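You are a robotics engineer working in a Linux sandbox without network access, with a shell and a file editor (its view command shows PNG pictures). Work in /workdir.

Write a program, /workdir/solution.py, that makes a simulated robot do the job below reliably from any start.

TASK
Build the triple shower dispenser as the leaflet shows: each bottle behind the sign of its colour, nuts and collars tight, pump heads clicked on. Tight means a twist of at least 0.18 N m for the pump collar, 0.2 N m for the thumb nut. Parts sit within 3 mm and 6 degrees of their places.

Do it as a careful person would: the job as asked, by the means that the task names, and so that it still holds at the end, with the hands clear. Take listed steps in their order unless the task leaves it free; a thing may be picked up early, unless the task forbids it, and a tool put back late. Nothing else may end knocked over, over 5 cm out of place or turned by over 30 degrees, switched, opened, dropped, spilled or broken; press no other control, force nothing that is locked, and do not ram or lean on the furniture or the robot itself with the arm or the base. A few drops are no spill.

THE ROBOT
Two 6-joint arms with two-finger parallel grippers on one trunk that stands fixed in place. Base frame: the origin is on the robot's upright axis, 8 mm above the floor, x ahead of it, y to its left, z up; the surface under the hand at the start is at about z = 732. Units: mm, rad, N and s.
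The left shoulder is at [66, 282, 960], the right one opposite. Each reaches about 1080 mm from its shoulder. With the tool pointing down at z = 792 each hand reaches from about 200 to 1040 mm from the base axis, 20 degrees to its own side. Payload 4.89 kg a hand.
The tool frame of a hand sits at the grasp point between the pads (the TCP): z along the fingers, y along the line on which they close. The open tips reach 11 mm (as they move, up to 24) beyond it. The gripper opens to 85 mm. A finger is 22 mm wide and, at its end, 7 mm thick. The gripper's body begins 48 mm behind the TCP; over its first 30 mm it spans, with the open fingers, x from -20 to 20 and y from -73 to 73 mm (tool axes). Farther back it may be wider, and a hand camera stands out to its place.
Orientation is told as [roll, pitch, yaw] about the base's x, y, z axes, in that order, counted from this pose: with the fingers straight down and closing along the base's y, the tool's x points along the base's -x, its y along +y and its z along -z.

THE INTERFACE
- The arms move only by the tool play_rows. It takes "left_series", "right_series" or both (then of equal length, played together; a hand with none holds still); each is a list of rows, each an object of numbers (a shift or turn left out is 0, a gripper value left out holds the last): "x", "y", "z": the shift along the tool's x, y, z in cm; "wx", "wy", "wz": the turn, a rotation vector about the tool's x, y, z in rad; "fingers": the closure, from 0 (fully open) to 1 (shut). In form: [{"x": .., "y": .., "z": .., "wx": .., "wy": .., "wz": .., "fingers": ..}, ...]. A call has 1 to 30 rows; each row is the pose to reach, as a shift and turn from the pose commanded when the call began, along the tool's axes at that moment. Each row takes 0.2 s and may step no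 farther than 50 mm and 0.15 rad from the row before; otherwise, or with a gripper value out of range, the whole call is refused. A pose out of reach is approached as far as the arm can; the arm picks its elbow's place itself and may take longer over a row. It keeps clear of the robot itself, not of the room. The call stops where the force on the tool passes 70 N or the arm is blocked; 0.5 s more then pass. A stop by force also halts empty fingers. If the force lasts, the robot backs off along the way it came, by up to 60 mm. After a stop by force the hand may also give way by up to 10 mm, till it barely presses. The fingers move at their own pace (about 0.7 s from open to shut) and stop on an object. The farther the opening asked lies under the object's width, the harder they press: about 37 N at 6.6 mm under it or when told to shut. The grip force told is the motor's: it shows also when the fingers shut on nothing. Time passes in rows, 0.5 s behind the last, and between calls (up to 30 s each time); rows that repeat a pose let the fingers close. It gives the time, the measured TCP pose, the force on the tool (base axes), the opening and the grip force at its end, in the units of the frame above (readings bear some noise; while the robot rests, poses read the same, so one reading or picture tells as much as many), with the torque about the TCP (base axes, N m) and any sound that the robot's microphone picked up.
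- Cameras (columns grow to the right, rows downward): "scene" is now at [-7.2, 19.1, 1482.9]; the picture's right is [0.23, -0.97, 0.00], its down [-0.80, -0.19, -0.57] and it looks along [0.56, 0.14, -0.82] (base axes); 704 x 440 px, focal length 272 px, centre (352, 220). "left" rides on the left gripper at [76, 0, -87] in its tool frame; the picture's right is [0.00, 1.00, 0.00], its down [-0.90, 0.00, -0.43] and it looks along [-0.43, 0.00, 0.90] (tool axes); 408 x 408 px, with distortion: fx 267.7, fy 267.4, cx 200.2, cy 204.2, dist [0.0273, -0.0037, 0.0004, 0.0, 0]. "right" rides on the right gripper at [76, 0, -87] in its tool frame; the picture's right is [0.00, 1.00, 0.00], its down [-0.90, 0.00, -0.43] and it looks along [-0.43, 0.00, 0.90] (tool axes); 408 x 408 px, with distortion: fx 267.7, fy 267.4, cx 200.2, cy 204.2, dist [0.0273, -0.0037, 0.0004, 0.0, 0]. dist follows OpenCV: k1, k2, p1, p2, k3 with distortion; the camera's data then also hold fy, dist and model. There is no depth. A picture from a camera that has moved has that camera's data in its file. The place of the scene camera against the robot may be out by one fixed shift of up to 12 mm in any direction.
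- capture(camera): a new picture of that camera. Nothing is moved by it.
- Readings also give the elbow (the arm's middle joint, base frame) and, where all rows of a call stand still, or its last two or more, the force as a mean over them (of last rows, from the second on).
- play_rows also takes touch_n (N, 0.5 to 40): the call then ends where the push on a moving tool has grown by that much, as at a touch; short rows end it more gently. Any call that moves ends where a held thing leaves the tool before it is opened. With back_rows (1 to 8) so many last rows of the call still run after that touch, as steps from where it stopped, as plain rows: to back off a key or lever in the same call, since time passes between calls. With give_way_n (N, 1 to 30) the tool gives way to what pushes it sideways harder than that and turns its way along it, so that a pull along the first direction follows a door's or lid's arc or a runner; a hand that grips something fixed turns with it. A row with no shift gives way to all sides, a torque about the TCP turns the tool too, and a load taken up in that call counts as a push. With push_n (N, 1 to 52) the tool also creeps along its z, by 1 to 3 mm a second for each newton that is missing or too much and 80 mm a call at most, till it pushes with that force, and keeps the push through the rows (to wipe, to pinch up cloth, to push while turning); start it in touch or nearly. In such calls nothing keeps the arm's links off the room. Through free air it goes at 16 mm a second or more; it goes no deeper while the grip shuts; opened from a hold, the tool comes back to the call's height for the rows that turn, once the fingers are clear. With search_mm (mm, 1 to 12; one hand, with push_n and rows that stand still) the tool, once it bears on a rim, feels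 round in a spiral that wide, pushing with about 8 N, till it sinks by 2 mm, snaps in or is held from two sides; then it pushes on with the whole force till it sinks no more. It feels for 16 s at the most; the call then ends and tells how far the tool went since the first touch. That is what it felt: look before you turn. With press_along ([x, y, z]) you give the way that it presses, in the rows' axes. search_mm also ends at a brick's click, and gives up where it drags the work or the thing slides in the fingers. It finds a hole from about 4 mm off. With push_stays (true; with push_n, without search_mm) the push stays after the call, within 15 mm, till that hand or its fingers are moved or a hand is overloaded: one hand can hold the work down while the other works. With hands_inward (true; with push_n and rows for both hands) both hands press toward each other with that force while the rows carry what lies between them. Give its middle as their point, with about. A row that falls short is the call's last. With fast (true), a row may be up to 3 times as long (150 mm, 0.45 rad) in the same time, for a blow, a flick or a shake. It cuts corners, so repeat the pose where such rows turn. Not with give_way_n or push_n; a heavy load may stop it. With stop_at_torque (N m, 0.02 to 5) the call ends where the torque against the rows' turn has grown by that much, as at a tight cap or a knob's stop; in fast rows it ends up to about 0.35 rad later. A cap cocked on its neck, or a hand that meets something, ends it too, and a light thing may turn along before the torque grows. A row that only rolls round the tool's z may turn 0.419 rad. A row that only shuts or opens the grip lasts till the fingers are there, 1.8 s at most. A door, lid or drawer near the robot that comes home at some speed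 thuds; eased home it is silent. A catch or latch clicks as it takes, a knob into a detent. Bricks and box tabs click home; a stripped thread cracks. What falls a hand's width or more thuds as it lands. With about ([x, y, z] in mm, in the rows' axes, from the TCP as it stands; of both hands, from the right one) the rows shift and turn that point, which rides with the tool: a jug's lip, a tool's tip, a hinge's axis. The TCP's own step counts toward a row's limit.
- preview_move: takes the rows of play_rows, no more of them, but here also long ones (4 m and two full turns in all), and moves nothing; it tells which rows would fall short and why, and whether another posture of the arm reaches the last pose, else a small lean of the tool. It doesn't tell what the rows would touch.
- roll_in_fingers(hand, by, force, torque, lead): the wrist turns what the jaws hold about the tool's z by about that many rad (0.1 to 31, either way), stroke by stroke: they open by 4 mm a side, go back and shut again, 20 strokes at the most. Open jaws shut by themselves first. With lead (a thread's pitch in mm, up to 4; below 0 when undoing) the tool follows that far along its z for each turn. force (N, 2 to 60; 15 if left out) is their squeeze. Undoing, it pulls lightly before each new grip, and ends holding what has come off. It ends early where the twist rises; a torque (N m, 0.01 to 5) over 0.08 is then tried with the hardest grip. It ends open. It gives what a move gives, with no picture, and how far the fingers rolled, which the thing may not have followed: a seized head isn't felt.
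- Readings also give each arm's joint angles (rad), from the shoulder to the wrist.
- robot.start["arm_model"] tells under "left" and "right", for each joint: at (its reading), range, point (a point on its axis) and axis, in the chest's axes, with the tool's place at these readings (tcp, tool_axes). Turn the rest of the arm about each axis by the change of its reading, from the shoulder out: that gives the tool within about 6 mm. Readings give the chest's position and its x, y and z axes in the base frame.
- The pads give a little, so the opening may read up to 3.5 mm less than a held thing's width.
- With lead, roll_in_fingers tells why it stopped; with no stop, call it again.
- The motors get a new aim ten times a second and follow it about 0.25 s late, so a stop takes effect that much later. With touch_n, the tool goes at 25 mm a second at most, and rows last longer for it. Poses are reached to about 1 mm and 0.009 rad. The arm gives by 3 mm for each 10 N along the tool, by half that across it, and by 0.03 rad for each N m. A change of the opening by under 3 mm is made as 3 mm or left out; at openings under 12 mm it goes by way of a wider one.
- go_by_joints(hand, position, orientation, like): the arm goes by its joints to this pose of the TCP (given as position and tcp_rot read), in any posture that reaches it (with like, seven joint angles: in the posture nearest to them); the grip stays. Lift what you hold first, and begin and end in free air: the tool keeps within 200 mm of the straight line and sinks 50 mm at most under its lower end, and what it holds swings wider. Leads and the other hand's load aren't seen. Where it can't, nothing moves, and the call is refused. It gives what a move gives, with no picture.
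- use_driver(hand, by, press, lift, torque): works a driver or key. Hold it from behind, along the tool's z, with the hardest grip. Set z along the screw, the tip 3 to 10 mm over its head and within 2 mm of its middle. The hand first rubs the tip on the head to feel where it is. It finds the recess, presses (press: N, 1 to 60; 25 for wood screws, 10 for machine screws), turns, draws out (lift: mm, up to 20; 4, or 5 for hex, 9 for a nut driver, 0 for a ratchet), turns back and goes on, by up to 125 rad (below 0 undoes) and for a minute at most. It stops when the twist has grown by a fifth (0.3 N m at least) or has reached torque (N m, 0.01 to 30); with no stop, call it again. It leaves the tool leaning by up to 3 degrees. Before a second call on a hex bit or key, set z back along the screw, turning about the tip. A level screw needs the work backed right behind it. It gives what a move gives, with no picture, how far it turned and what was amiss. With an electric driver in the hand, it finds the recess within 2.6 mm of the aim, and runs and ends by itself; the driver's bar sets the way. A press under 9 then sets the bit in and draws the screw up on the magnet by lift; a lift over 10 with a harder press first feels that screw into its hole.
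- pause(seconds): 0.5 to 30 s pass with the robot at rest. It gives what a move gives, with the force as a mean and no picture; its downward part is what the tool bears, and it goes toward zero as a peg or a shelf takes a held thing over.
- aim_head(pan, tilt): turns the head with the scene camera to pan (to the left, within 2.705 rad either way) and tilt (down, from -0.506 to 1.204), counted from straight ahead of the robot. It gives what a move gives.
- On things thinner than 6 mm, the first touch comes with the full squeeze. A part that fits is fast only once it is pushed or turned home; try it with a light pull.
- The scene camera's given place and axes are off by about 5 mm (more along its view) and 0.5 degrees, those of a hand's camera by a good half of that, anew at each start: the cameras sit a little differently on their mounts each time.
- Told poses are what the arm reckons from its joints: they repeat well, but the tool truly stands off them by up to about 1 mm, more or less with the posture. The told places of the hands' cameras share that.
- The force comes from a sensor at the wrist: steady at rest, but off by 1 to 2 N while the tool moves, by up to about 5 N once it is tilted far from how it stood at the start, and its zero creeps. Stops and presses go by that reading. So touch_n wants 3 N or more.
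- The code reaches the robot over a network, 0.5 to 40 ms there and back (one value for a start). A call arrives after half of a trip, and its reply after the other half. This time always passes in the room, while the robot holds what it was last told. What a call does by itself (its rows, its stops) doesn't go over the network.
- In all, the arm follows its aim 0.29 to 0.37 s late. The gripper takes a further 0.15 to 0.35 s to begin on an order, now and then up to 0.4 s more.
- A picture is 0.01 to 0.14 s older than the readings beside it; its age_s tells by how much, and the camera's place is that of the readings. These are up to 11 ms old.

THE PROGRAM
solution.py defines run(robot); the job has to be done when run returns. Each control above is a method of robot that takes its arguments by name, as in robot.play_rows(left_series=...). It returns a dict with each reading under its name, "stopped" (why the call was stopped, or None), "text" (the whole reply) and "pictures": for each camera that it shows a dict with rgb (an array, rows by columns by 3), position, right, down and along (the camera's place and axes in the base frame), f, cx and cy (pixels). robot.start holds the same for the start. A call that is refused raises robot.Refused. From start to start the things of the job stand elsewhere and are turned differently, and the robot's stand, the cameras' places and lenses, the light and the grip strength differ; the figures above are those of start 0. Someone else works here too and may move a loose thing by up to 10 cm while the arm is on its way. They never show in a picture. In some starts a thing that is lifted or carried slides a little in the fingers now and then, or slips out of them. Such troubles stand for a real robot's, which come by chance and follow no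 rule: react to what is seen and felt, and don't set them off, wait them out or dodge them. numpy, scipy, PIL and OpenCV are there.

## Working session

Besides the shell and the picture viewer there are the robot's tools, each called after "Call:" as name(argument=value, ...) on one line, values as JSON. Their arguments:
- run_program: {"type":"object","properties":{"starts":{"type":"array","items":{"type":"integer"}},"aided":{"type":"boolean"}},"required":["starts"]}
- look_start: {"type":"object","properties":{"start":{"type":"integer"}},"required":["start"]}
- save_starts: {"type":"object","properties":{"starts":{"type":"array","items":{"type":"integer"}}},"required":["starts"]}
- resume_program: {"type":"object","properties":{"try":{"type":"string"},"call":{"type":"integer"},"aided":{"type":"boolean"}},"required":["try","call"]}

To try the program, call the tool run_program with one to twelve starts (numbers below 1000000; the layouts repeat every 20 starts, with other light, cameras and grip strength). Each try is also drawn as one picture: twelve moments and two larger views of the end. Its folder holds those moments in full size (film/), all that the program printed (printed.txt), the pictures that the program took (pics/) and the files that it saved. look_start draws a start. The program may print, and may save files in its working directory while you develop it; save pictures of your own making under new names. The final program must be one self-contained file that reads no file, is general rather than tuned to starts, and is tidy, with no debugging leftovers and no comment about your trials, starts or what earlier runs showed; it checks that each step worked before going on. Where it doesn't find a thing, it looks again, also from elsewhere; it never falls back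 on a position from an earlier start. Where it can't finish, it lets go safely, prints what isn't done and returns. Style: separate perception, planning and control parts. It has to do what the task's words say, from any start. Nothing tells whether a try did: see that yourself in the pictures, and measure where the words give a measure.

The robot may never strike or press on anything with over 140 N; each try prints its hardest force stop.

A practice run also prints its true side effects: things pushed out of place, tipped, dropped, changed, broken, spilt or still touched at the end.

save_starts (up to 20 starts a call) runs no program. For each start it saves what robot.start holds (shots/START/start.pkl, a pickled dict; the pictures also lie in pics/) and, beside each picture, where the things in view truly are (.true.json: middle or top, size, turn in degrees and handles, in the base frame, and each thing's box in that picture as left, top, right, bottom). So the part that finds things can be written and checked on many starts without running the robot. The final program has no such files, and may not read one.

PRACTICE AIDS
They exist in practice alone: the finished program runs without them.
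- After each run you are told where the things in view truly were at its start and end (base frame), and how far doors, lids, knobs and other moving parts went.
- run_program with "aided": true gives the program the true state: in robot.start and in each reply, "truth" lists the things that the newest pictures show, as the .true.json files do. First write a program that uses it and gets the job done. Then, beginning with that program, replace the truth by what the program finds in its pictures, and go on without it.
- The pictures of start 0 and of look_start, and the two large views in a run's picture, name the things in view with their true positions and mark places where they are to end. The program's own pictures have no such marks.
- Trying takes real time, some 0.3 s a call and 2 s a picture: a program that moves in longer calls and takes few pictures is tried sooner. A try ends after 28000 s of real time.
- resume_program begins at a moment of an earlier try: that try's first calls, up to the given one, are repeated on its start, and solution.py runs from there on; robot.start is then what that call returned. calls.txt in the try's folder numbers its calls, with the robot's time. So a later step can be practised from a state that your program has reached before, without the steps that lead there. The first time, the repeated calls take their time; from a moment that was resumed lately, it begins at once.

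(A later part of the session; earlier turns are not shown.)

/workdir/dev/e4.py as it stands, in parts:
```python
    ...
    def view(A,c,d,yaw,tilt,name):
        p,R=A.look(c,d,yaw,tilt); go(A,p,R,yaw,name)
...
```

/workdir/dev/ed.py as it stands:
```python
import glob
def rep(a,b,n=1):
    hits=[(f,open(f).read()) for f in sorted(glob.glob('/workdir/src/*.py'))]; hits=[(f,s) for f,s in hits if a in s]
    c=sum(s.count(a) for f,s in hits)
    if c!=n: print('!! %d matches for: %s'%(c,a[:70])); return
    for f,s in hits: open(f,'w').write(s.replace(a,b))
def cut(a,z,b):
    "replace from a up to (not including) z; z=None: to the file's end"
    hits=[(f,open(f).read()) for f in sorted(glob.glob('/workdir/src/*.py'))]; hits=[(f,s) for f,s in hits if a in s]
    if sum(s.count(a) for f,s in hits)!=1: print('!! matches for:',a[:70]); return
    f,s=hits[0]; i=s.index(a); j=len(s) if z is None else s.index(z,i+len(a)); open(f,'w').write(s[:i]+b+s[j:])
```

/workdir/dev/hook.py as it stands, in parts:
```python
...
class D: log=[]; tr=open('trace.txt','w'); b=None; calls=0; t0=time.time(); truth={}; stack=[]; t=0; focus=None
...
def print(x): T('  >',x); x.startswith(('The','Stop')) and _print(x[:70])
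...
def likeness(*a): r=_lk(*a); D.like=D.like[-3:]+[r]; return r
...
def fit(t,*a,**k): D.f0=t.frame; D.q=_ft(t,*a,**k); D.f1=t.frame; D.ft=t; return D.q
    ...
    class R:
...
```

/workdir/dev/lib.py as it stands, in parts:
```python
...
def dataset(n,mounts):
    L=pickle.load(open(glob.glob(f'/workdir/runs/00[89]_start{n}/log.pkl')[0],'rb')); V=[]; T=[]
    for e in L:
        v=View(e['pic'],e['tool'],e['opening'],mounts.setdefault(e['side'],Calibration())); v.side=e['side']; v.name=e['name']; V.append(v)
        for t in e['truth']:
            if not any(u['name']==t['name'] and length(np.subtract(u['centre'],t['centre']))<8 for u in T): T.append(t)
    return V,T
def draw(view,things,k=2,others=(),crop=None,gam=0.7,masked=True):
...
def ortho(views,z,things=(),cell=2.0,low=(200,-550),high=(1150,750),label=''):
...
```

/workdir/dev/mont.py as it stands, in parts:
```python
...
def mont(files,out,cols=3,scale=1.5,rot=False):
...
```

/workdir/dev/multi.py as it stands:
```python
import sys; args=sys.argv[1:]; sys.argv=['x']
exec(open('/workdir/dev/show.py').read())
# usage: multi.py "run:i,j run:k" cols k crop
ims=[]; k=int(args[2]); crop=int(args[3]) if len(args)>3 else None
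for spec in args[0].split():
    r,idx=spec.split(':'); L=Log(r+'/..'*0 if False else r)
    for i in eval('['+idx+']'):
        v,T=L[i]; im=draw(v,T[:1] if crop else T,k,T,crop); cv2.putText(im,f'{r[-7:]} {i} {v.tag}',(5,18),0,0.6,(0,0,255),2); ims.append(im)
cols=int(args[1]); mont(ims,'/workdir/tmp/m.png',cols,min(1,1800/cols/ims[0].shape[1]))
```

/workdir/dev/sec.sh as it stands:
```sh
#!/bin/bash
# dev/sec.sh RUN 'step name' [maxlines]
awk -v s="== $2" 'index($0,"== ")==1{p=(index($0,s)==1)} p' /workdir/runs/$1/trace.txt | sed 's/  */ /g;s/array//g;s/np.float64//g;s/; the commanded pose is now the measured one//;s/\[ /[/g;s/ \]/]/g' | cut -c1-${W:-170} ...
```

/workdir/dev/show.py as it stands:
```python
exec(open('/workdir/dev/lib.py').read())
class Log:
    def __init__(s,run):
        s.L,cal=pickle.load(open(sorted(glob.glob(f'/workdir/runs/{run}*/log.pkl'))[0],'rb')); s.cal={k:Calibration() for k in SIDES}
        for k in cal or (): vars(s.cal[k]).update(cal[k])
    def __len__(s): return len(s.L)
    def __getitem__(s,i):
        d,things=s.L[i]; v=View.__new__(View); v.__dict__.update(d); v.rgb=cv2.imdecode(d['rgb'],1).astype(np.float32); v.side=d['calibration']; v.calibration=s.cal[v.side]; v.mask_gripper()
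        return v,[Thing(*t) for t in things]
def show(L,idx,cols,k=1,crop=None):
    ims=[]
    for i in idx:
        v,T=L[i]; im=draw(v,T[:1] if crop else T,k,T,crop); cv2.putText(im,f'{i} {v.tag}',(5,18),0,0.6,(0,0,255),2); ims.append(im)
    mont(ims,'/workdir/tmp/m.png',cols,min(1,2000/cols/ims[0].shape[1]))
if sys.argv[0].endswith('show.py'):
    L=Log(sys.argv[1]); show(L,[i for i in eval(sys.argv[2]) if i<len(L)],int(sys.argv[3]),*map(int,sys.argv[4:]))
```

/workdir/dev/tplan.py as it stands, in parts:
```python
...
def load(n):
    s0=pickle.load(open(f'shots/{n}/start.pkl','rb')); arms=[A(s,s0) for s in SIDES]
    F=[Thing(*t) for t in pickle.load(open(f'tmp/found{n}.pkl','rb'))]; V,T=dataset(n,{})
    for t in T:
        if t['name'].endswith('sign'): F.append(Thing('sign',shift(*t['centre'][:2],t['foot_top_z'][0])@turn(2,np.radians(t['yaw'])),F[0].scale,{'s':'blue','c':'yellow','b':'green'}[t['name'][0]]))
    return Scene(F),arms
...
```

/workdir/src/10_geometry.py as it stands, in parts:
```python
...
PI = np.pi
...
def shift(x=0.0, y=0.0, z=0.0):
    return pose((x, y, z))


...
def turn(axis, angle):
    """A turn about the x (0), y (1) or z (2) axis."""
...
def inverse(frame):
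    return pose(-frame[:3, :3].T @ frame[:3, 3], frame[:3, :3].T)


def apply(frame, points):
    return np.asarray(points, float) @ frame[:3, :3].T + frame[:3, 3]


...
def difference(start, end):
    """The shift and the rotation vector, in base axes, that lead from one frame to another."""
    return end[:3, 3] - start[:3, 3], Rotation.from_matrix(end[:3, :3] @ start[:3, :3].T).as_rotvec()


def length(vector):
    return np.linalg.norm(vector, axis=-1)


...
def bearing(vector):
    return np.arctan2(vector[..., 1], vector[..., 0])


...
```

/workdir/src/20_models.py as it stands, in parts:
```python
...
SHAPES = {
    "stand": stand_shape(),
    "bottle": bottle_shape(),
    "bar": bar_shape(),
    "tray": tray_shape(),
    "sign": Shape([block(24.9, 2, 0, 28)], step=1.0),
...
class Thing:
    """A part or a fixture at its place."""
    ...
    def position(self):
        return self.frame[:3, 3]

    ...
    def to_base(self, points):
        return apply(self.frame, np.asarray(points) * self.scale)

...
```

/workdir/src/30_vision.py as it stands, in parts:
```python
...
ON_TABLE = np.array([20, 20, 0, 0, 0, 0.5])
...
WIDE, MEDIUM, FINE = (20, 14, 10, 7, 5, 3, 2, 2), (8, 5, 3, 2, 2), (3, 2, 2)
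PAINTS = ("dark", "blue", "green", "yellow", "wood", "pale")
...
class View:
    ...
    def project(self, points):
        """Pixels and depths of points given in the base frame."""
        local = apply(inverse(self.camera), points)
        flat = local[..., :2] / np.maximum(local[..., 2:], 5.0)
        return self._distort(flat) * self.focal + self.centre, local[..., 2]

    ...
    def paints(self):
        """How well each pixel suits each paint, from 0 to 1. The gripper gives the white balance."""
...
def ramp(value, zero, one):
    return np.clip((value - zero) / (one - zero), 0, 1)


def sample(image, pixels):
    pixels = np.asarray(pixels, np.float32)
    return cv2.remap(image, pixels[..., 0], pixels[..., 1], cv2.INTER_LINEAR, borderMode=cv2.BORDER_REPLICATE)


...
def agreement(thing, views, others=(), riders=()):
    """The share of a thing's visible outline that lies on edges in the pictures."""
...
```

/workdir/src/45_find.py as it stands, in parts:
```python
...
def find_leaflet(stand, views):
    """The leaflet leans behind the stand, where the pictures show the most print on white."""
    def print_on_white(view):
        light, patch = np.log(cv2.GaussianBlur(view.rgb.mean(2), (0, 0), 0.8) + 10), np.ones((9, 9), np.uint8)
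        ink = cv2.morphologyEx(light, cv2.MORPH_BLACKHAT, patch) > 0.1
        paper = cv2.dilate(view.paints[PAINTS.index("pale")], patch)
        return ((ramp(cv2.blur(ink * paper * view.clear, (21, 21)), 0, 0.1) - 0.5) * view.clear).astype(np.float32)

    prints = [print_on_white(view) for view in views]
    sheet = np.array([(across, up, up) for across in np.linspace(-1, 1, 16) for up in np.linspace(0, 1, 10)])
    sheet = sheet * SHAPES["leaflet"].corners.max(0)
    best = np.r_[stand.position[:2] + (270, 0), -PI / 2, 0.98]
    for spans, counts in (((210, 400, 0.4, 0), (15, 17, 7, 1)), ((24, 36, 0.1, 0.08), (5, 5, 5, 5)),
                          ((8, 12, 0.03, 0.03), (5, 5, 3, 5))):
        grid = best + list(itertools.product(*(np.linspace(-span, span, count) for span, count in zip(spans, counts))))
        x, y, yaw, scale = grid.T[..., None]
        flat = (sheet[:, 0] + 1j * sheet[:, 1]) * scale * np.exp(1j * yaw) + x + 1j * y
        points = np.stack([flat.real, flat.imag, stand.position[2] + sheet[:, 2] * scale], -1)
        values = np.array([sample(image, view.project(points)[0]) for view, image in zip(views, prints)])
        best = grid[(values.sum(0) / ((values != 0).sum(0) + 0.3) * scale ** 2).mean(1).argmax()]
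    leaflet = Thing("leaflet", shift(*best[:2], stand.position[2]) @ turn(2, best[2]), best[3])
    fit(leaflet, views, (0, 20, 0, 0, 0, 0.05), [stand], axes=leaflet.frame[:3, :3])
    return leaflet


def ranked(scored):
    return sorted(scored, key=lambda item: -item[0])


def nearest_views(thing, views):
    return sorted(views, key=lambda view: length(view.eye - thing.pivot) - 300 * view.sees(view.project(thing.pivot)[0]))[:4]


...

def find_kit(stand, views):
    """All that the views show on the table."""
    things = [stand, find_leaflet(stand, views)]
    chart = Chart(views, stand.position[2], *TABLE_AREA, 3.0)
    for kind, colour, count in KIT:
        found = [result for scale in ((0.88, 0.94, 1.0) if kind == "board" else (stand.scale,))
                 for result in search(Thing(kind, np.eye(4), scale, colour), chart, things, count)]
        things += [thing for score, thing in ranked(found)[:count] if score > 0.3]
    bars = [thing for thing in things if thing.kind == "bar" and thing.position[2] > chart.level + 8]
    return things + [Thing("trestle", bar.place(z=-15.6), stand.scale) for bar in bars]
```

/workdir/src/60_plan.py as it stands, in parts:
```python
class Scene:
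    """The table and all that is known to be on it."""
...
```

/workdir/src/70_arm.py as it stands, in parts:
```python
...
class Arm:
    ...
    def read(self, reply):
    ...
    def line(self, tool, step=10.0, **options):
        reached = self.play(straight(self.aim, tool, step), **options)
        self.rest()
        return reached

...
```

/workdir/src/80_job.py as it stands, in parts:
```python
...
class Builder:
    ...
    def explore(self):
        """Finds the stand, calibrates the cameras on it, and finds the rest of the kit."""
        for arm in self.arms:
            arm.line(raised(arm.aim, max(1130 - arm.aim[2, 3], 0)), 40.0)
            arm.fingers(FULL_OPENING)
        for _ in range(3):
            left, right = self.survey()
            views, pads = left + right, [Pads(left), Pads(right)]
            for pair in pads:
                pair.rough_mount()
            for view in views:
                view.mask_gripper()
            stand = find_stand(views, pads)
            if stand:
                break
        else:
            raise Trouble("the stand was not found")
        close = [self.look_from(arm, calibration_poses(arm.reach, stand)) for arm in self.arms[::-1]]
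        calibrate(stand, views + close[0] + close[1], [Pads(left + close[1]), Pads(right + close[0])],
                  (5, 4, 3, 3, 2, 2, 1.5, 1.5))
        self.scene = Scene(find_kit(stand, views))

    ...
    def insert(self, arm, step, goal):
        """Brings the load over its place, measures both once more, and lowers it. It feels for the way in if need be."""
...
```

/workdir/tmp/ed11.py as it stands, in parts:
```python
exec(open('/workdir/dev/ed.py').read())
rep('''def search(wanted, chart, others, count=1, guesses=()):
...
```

```bash
cd /workdir && dev/sec.sh 025_start1 '' 100 | grep -v -E 'hold|stand|pick|sight|held|push \([0-9]+,\) \{\}'; cat > dev/tkit.py <<'E'
import sys; args=sys.argv[1:]; sys.argv=['x']
exec(open('/workdir/dev/show.py').read())
L=Log(args[0]); n=min(i for i in range(len(L)) if L.L[i][1]); V=[L[i][0] for i in range(n-18,n-10)]; T=L[n][1]
for t in T: print(t,t.position.round(),round(np.degrees(bearing(t.frame[:3,0]))),'%.2f'%t.frame[2,2],'%.2f'%likeness(t,nearest_views(t,V),T))
cv2.imwrite('/workdir/tmp/m.png',ortho(V,[t for t in T if t.kind=='stand'][0].position[2],T,1.3))
E
python3 dev/tkit.py 022_start2
```

```text
== left head view 0 call 2 t 447 real 0
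 lower True [0.3 -0.2 6.6] [0.2 -0. -0.1] [-0.6 0. 0.1]
MODE (0, 0.1, 9, 0)
 free tcp [0.7 6.5 63.6] lean [5.4 -0.5] contact [-0. 1.6] true 1 8
 8 tcp [1.2 6. 53.3] lean [5.6 -0.8] contact [-7. -1.3] true 2 5
 14 tcp [1.4 6.5 51.7] lean [5.5 -0.9] contact [-1.2 -2.4] true 2 4
 ~ t506.1 | heard snap open 0.0 [550.1 61.6 944.2] [-0.5 -1.3 16.6]
 20 tcp [1.8 6.5 46.8] lean [5.6 -1.] contact [-3.5 -6.6] true 2 -1
 verify 0.85 [0.1 0.7 -1.1] [2.3 0.3 0.]
== middle head view 6 call 55 t 520 real 64
 lower True [0.3 -0.2 8.] [0. 0.2 -0.2] [-1. 0.1 -0.3]
MODE (0.1, 0.1, 9, 5)
 free tcp [-2. 6.8 63.7] lean [6.3 5.] contact [4.8 12.] true 2 -1
 8 tcp [-1.6 7.1 53.4] lean [6.3 4.9] contact [-14.3 -18.6] true 1 -1
 14 tcp [-1.1 7.1 53.4] lean [6.3 4.7] contact [-10.8 -18.2] true 1 -1
 20 tcp [-1.2 7. 53.2] lean [6.4 4.6] contact [-8.5 -16.] true 1 -1
 26 tcp [-1.1 7.3 52.6] lean [6.4 4.6] contact [-4.1 -14.6] true 1 -1
 32 tcp [-1.3 7.4 51.5] lean [6.4 4.6] contact [-2.5 -11.8] true 1 -1
 ~ t585.9 | heard snap open 0.0 [482.4 70.9 944.9] [-3.2 -1. 36.7]
 40 tcp [-1. 7.6 47.5] lean [6.4 4.4] contact [-4.2 -13.2] true 1 -1
 verify 0.78 [-2.3 -0.1 0.6] [0. 0. 2.1]
== right head view 12 call 111 t 601 real 158
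 lower True [0.6 0.2 7.8] [0.1 -0. -0.1] [-0.6 -1.2 0.]
MODE grip
 8 tcp [1.6 -0.7 39.3] lean [1.9 1.5] contact [7. -10.3] true 2 5
 14 tcp [1.8 -0.7 37.5] lean [2.1 1.4] contact [-0.1 -6.] true 2 3
 ~ t643.6 | heard snap open 23.5 [420.4 69.8 931.2] [-1.2 -0.2 19.9]
 20 tcp [2. -0.6 33.8] lean [2.1 1.2] contact [-0.6 -6.8] true 2 -1
 verify 0.78 [0.9 0.8 0.] [0. 0. -0.6]
END t 656 real 213 calls 150
blue bottle [805. 388. 736.] -6 1.00 0.83
stand [807.  95. 737.] 179 1.00 0.73
leaflet [967.  25. 737.] -111 1.00 0.28
rack [ 692. -156.  737.] 79 1.00 0.34
holder [722. 321. 737.] -102 1.00 0.73
bar [604. 104. 750.] -84 1.00 0.91
yellow bottle [758. 520. 737.] 70 1.00 0.81
green bottle [823. 270. 735.] 87 1.00 0.82
tray [938. 339. 735.] 95 1.00 0.76
collar [819. -29. 736.] -144 1.00 0.85
collar [ 758. -290.  735.] -144 1.00 0.84
collar [ 863. -186.  737.] -108 1.00 0.79
nut [597. -88. 735.] -169 1.00 0.84
nut [ 590. -202.  737.] 11 1.00 0.72
head [ 693. -214.  744.] -101 1.00 0.80
head [ 704. -157.  744.] -101 1.00 0.78
head [ 715. -100.  745.] -101 1.00 0.80
insert [485. 564. 740.] -90 0.10 0.38
trestle [604. 104. 735.] -84 1.00 0.34
```

View /workdir/tmp/m.png

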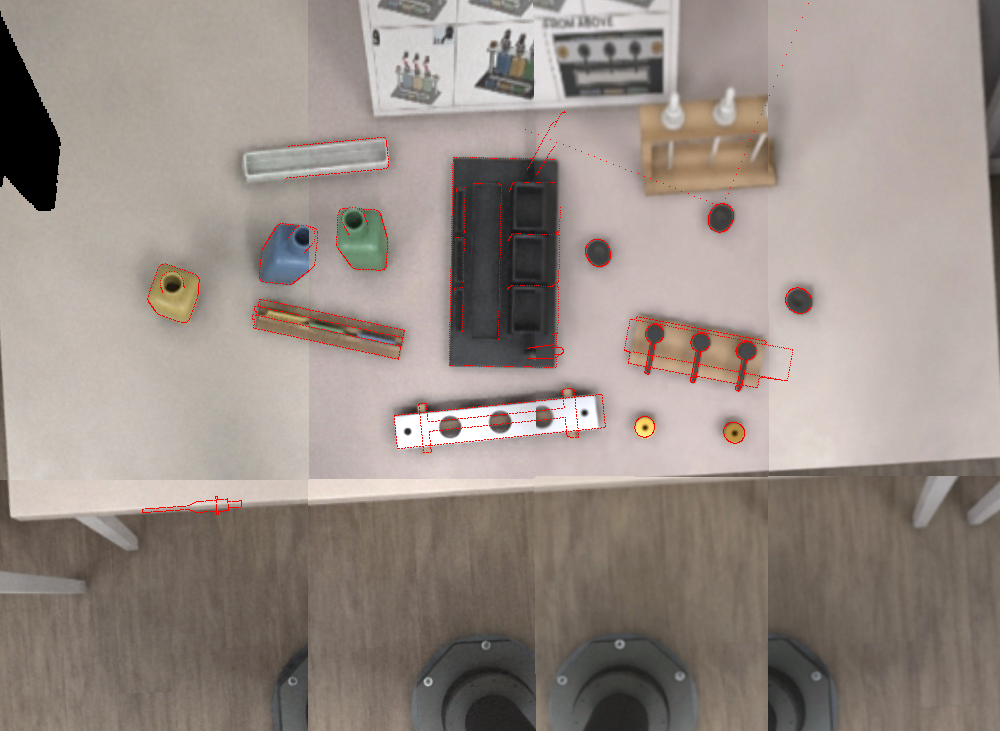

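```bash
cd /workdir && cat dev/tdet.py | head -30; ls tmp/*.pkl | head; cat > dev/tleaf.py <<'E'
import sys; args=sys.argv[1:]; sys.argv=['x']
exec(open('/workdir/dev/show.py').read())
L=Log(args[0]); n=min(i for i in range(len(L)) if L.L[i][1]); V=[L[i][0] for i in range(n-18,n-10)]; T=L[n][1]
def print_on_white(view):
        light, patch = np.log(cv2.GaussianBlur(view.rgb.mean(2), (0, 0), 0.8) + 10), np.ones((9, 9), np.uint8)
        ink = cv2.morphologyEx(light, cv2.MORPH_BLACKHAT, patch) > 0.1
        paper = cv2.dilate(view.paints[PAINTS.index("pale")], patch)
        return ((ramp(cv2.blur(ink * paper * view.clear, (21, 21)), 0, 0.1) - 0.5) * view.clear).astype(np.float32)
lf=[t for t in T if t.kind=='leaflet']
mont([draw(V[i],lf,1) for i in (1,2,6,5)]+[cv2.cvtColor(((print_on_white(V[i])+.5)*255).astype(np.uint8),cv2.COLOR_GRAY2BGR)[::-1,::-1] for i in (1,2,6,5)],'/workdir/tmp/m.png',4,0.85)
E
python3 dev/tleaf.py 022_start2
```

```text
exec(open('/workdir/dev/lib.py').read())
C=pickle.load(open('tmp/cal.pkl','rb'))
NAMES={'square bottle':'bottle','pump insert':'insert','pump collar':'collar','pump head':'head','drip tray':'tray','locking bar':'bar','shampoo sign':'sign','conditioner sign':'sign','body wash sign':'sign'}
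_s=search
def search(w,*a,**k):
    r=_s(w,*a,**k); TXT.append(f"{w.kind[:2]}{(w.colour or '')[:1]} "+','.join('%d'%(100*q)+('' if t.frame[2,2]>.995 else '(%d)'%np.degrees(np.arccos(t.frame[2,2].clip(-1,1)))) for q,t in r)); return r
for n in map(int,sys.argv[1:]):
    mounts,f,sc=C[n]; V,T=dataset(n,mounts); t0=time.time(); TXT=[]
    found=find_kit(Thing('stand',f,sc),[v for v in V if v.name=='survey' or os.environ.get('ALL')])
    miss=[t['name'] for t in T if NAMES.get(t['name'],'sign')!='sign' and not any(u.kind==NAMES[t['name']] and min(length((p-t['centre'])[:2]) for p in (u.pivot,u.position))<6 and (u.kind!='sign' or u.colour=={'s':'blue','c':'yellow','b':'green'}[t['name'][0]]) for u in found)]
    print(n,' '.join(TXT),'t%.0f'%(time.time()-t0),miss or '',flush=True)
    pickle.dump([(t.kind,t.frame,t.scale,t.colour) for t in found],open(f'tmp/found{n}.pkl','wb'))
tmp/bench.pkl
tmp/cal.pkl
tmp/cal0.pkl
tmp/found0.pkl
tmp/found1.pkl
tmp/found10.pkl
tmp/found11.pkl
tmp/found12.pkl
tmp/found13.pkl
tmp/found14.pkl
```

View /workdir/tmp/m.png

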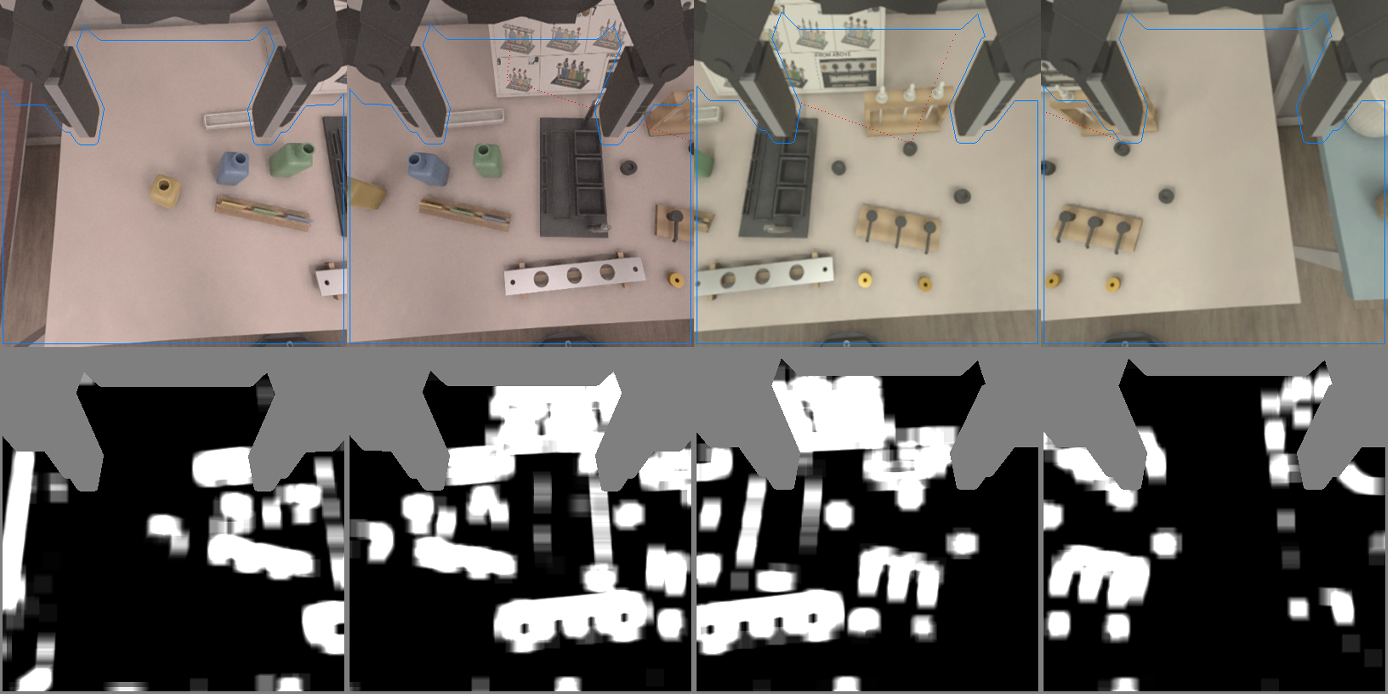

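```bash
cd /workdir && ls runs/*/log.pkl | tr '\n' ' ' | sed 's/runs\///g;s/\/log.pkl//g'; echo; python3 - <<'E'
exec(open('/workdir/dev/lib.py').read())
for n in range(20):
    T={t[0]:Thing(*t) for t in pickle.load(open(f'tmp/found{n}.pkl','rb'))}
    l,s=T['leaflet'],T['stand']; print(n,apply(inverse(l.frame),s.position)[:2].round(),round(np.degrees(bearing(l.frame[:3,0]))),'%.2f %.2f'%(l.scale,s.scale),end=' | ')
E
python3 dev/multi.py "022_start2:8,9,10,11,12,13,14,15,16,17" 5 1
```

```text
002_start0 003_start0 005_start0 006_start0 008_start0 008_start1 008_start2 008_start3 008_start4 008_start5 008_start6 008_start7 008_start8 008_start9 009_start10 009_start11 009_start12 009_start13 009_start14 009_start15 009_start16 009_start17 009_start18 009_start19 010_start0 011_start0 012_start0 013_start0 014_start0 015_start0 016_start0 016_start1 016_start3 017_start0 019_start0 019_start1 019_start4 019_start5 019_start6 019_start7 021_start2 022_start1 022_start2 023_start1 024_start1 025_start1 
0 [ -23. -211.] -99 0.95 0.96 | 1 [ -53. -217.] -94 1.01 0.99 | 2 [ -44. -184.] -87 0.96 0.95 | 3 [   2. -181.] -94 1.02 0.94 | 4 [  55. -125.] -90 0.93 0.95 | 5 [ 227. -185.] -97 0.93 1.07 | 6 [ -46. -160.] -98 1.02 0.98 | 7 [-153. -165.] -85 0.93 0.95 | 8 [ -33. -174.] -98 0.91 0.94 | 9 [  91. -206.] -97 1.03 0.94 | 10 [ -62. -201.] -83 0.92 0.97 | 11 [   7. -156.] -98 0.98 1.02 | 12 [ 164. -122.] -108 0.94 1.06 | 13 [ -12. -182.] -96 1.03 1.06 | 14 [ -11. -147.] -108 1.02 0.99 | 15 [ -57. -196.] -94 1.03 0.92 | 16 [ -49. -202.] -85 0.92 1.04 | 17 [   8. -214.] -99 0.90 0.93 | 18 [  18. -146.] -88 1.01 1.05 | 19 [   3. -187.] -93 0.97 0.99 | 
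```

View /workdir/tmp/m.png

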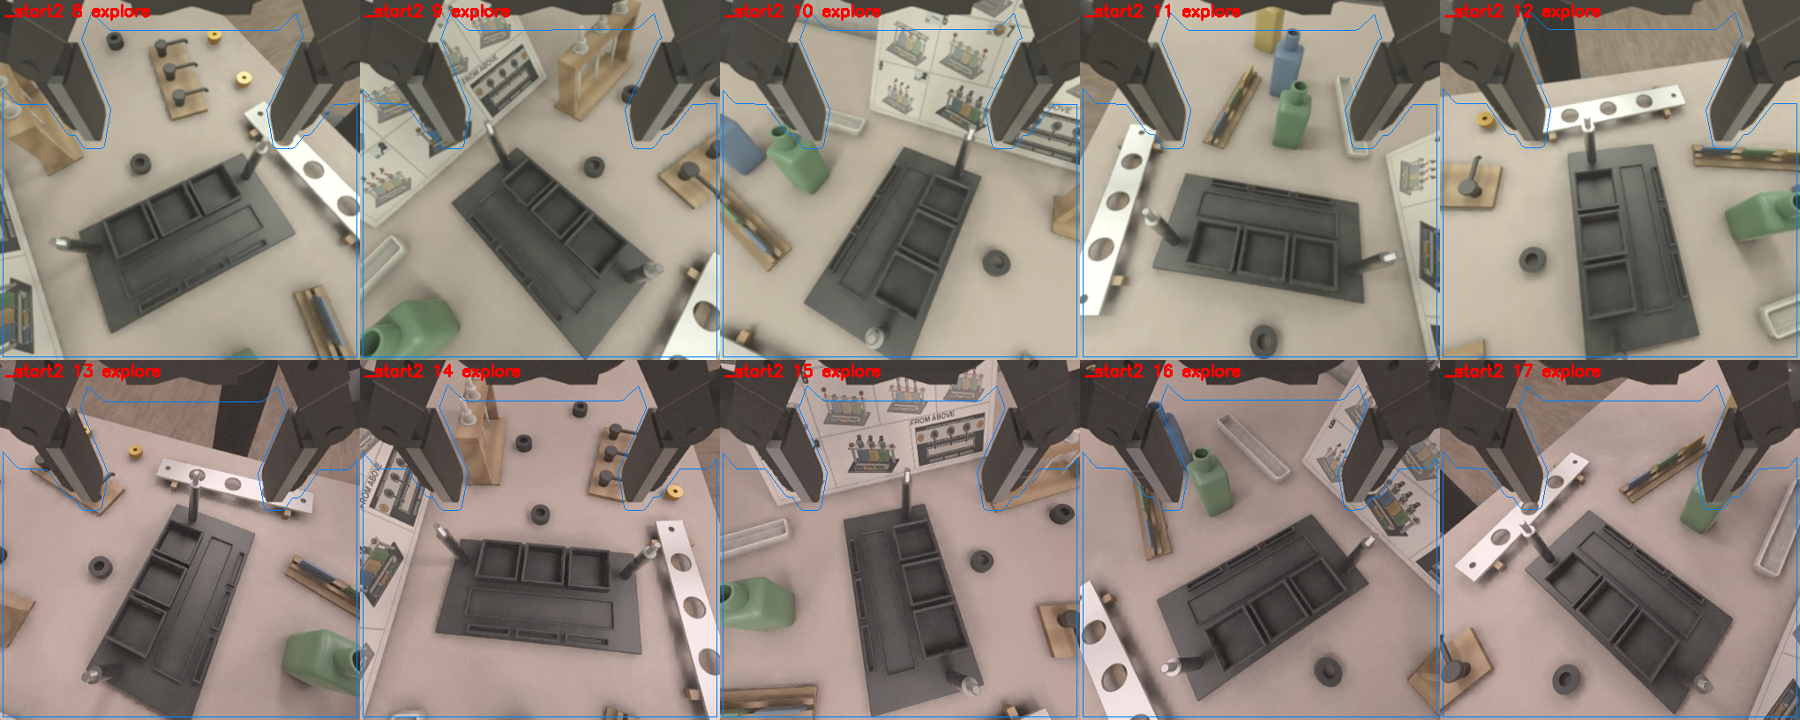

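```bash
cd /workdir && python3 - <<'E'
exec(open('/workdir/dev/ed.py').read())
cut("    prints = [print_on_white(view) for view in views]","def ranked(",'''    def print_cover(places):
        x, y, yaw, scale = places.T[..., None]
        flat = (sheet[:, 0] + 1j * sheet[:, 1]) * scale * np.exp(1j * yaw) + x + 1j * y
        points = np.stack([flat.real, flat.imag, stand.position[2] + sheet[:, 2] * scale], -1)
        values = np.array([sample(image, view.project(points)[0]) for view, image in zip(views, prints)])
        return (values.sum(0) / ((values != 0).sum(0) + 0.3) * scale ** 2).mean(1)

    def best_near(place, spans, counts):
        places = place + list(itertools.product(*map(np.linspace, np.negative(spans), spans, counts)))
        return places[print_cover(places).argmax()]

    prints = [print_on_white(view) for view in views]
    sheet = np.array([(across, up, up) for across in np.linspace(-1, 1, 16) for up in np.linspace(0, 1, 10)])
    sheet, found = sheet * SHAPES["leaflet"].corners.max(0), []
    for yaw in np.linspace(-0.3, 0.3, 5) - PI / 2:
        rough = best_near(np.r_[stand.position[:2] + (270, 0), yaw, 0.98], (210, 400, 0, 0), (15, 17, 1, 1))
        for scale in (0.9, 0.96, 1.02):
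            place = best_near(np.r_[rough[:3], scale], (30, 40, 0.05, 0), (7, 7, 3, 1))
            leaflet = Thing("leaflet", shift(*place[:2], stand.position[2]) @ turn(2, place[2]), scale)
            on_edges = fit(leaflet, views, ON_TABLE, [stand], WIDE)
            place[:3] = *leaflet.position[:2], bearing(leaflet.frame[:3, 0])
            found.append((on_edges + 2 * print_cover(place[None])[0], leaflet))
    return ranked(found)[0][1]


''')
rep('''def find_kit(stand, views):
    """All that the views show on the table."""
    things = [stand, find_leaflet(stand, views)]
''','''def find_kit(stand, leaflet, views):
    """All that the views show on the table."""
    things = [stand, leaflet]
''')
rep("Scene(find_kit(stand, views))","Scene(find_kit(stand, find_leaflet(stand, views + close[0] + close[1]), views))")
E
cat > dev/sets.py <<'E'
import sys; args=sys.argv[1:]; sys.argv=['x']
exec(open('/workdir/dev/show.py').read())
C=pickle.load(open('/workdir/tmp/cal.pkl','rb'))
def explore_set(name):
    "-> stand, survey views, close views, truth"
    if name.isdigit():
        mounts,f,sc=C[int(name)]; V,T=dataset(int(name),mounts)
        return Thing('stand',f,sc),[v for v in V if v.name=='survey'],[v for v in V if v.name!='survey'],T
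    L=Log(name); n=min(i for i in range(len(L)) if L.L[i][1]); V=[L[i][0] for i in range(n)]; T=[]
    for v in V:
        for t in v.truth:
            if not any(u['name']==t['name'] and length(np.subtract(u['centre'],t['centre']))<8 for u in T): T.append(t)
    return [t for t in L[n][1] if t.kind=='stand'][0],V[n-18:n-10],V[n-10:],T
E
cat > dev/tleaf.py <<'E'
exec(open('/workdir/dev/sets.py').read())
_r=ranked
def ranked(x): global R; R=_r(x); return R
for name in args:
    stand,V,W,T=explore_set(name); t0=time.time(); l=find_leaflet(stand,V+W)
    other=[q for q,t in R if length(t.position-l.position)>35 or length(difference(t.frame,l.frame)[1])>.05]+[0]
    print(name,len(W),apply(inverse(l.frame),stand.position)[:2].round(),round(np.degrees(bearing(l.frame[:3,0]))),l.scale,'%.2f %.2f ag %.2f t%.0f'%(R[0][0],other[0],agreement(l,V+W,[stand]),time.time()-t0),flush=True)
    cv2.imwrite(f'/workdir/tmp/lf_{name}.png',ortho(V,stand.position[2],[],3,l.position[:2]-(150,400),l.position[:2]+(300,400),name[-8:]) )
    im=cv2.imread(f'/workdir/tmp/lf_{name}.png'); P=l.to_base([(-212,0,0),(212,0,0)])[:,:2]; q=((l.position[:2]+(300,400)-P)/3)[:,::-1].astype(int)
    cv2.line(im,tuple(q[0].tolist()),tuple(q[1].tolist()),(0,0,255)); cv2.imwrite(f'/workdir/tmp/lf_{name}.png',im)
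E
python3 dev/tleaf.py 0 1 2 3 4 5 6 7 8 9 019_start0 019_start4 019_start5 022_start2 > tmp/a.txt & python3 dev/tleaf.py 10 11 12 13 14 15 16 17 18 19 019_start6 019_start7 021_start2 022_start1 > tmp/b.txt; wait; paste tmp/a.txt tmp/b.txt; python3 -c "
import sys,glob,cv2; sys.path.insert(0,'dev'); from mont import mont
mont([cv2.imread(f) for f in sorted(glob.glob('tmp/lf_*.png'))],'tmp/m.png',6,1)"
```

```text
0 10 [ -29. -213.] -99 1.02 1.29 0.96 ag 0.73 t2	10 10 [ -31. -208.] -89 0.96 1.35 1.03 ag 0.75 t2
1 10 [ -64. -219.] -94 0.96 1.33 1.06 ag 0.68 t2	11 10 [ -20. -156.] -98 0.9 1.30 0.99 ag 0.82 t2
2 10 [ -42. -202.] -87 0.9 1.17 0.71 ag 0.86 t2	12 10 [ 164. -123.] -108 0.96 1.28 1.01 ag 0.68 t3
3 10 [  29. -194.] -96 1.02 1.36 1.14 ag 0.72 t2	13 10 [ -14. -184.] -95 1.02 1.33 1.08 ag 0.63 t2
4 10 [  46. -125.] -89 0.9 1.29 0.91 ag 0.72 t3	14 10 [ -22. -158.] -108 0.96 1.40 1.08 ag 0.74 t3
5 10 [ 220. -187.] -97 0.9 1.20 0.95 ag 0.63 t2	15 10 [ -62. -198.] -93 0.96 1.39 1.09 ag 0.70 t3
6 10 [ -47. -161.] -97 0.96 1.38 1.17 ag 0.68 t3	16 10 [ -56. -202.] -85 0.9 1.35 0.89 ag 0.86 t2
7 10 [-161. -166.] -85 0.9 1.26 0.89 ag 0.74 t2	17 10 [   1. -221.] -96 0.96 1.29 0.97 ag 0.80 t2
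8 10 [ -27. -180.] -101 0.9 1.21 0.82 ag 0.85 t2	18 10 [   4. -148.] -88 0.96 1.28 1.09 ag 0.66 t3
9 10 [ 103. -229.] -98 0.96 1.11 1.02 ag 0.79 t2	19 10 [   6. -188.] -93 0.96 1.40 1.01 ag 0.77 t2
019_start0 10 [ -29. -213.] -99 1.02 1.29 0.96 ag 0.73 t2	019_start6 10 [ -50. -162.] -97 1.02 1.28 1.09 ag 0.59 t3
019_start4 10 [  46. -125.] -89 0.9 1.29 0.97 ag 0.72 t3	019_start7 10 [-161. -166.] -85 0.9 1.26 0.89 ag 0.74 t2
019_start5 10 [ 229. -187.] -97 1.02 1.23 0.95 ag 0.70 t2	021_start2 10 [ -51. -234.] -87 0.9 1.12 0.70 ag 0.81 t2
022_start2 10 [ -42. -202.] -87 0.9 1.21 0.73 ag 0.89 t2	022_start1 10 [ -64. -219.] -94 0.96 1.30 1.04 ag 0.65 t2
```

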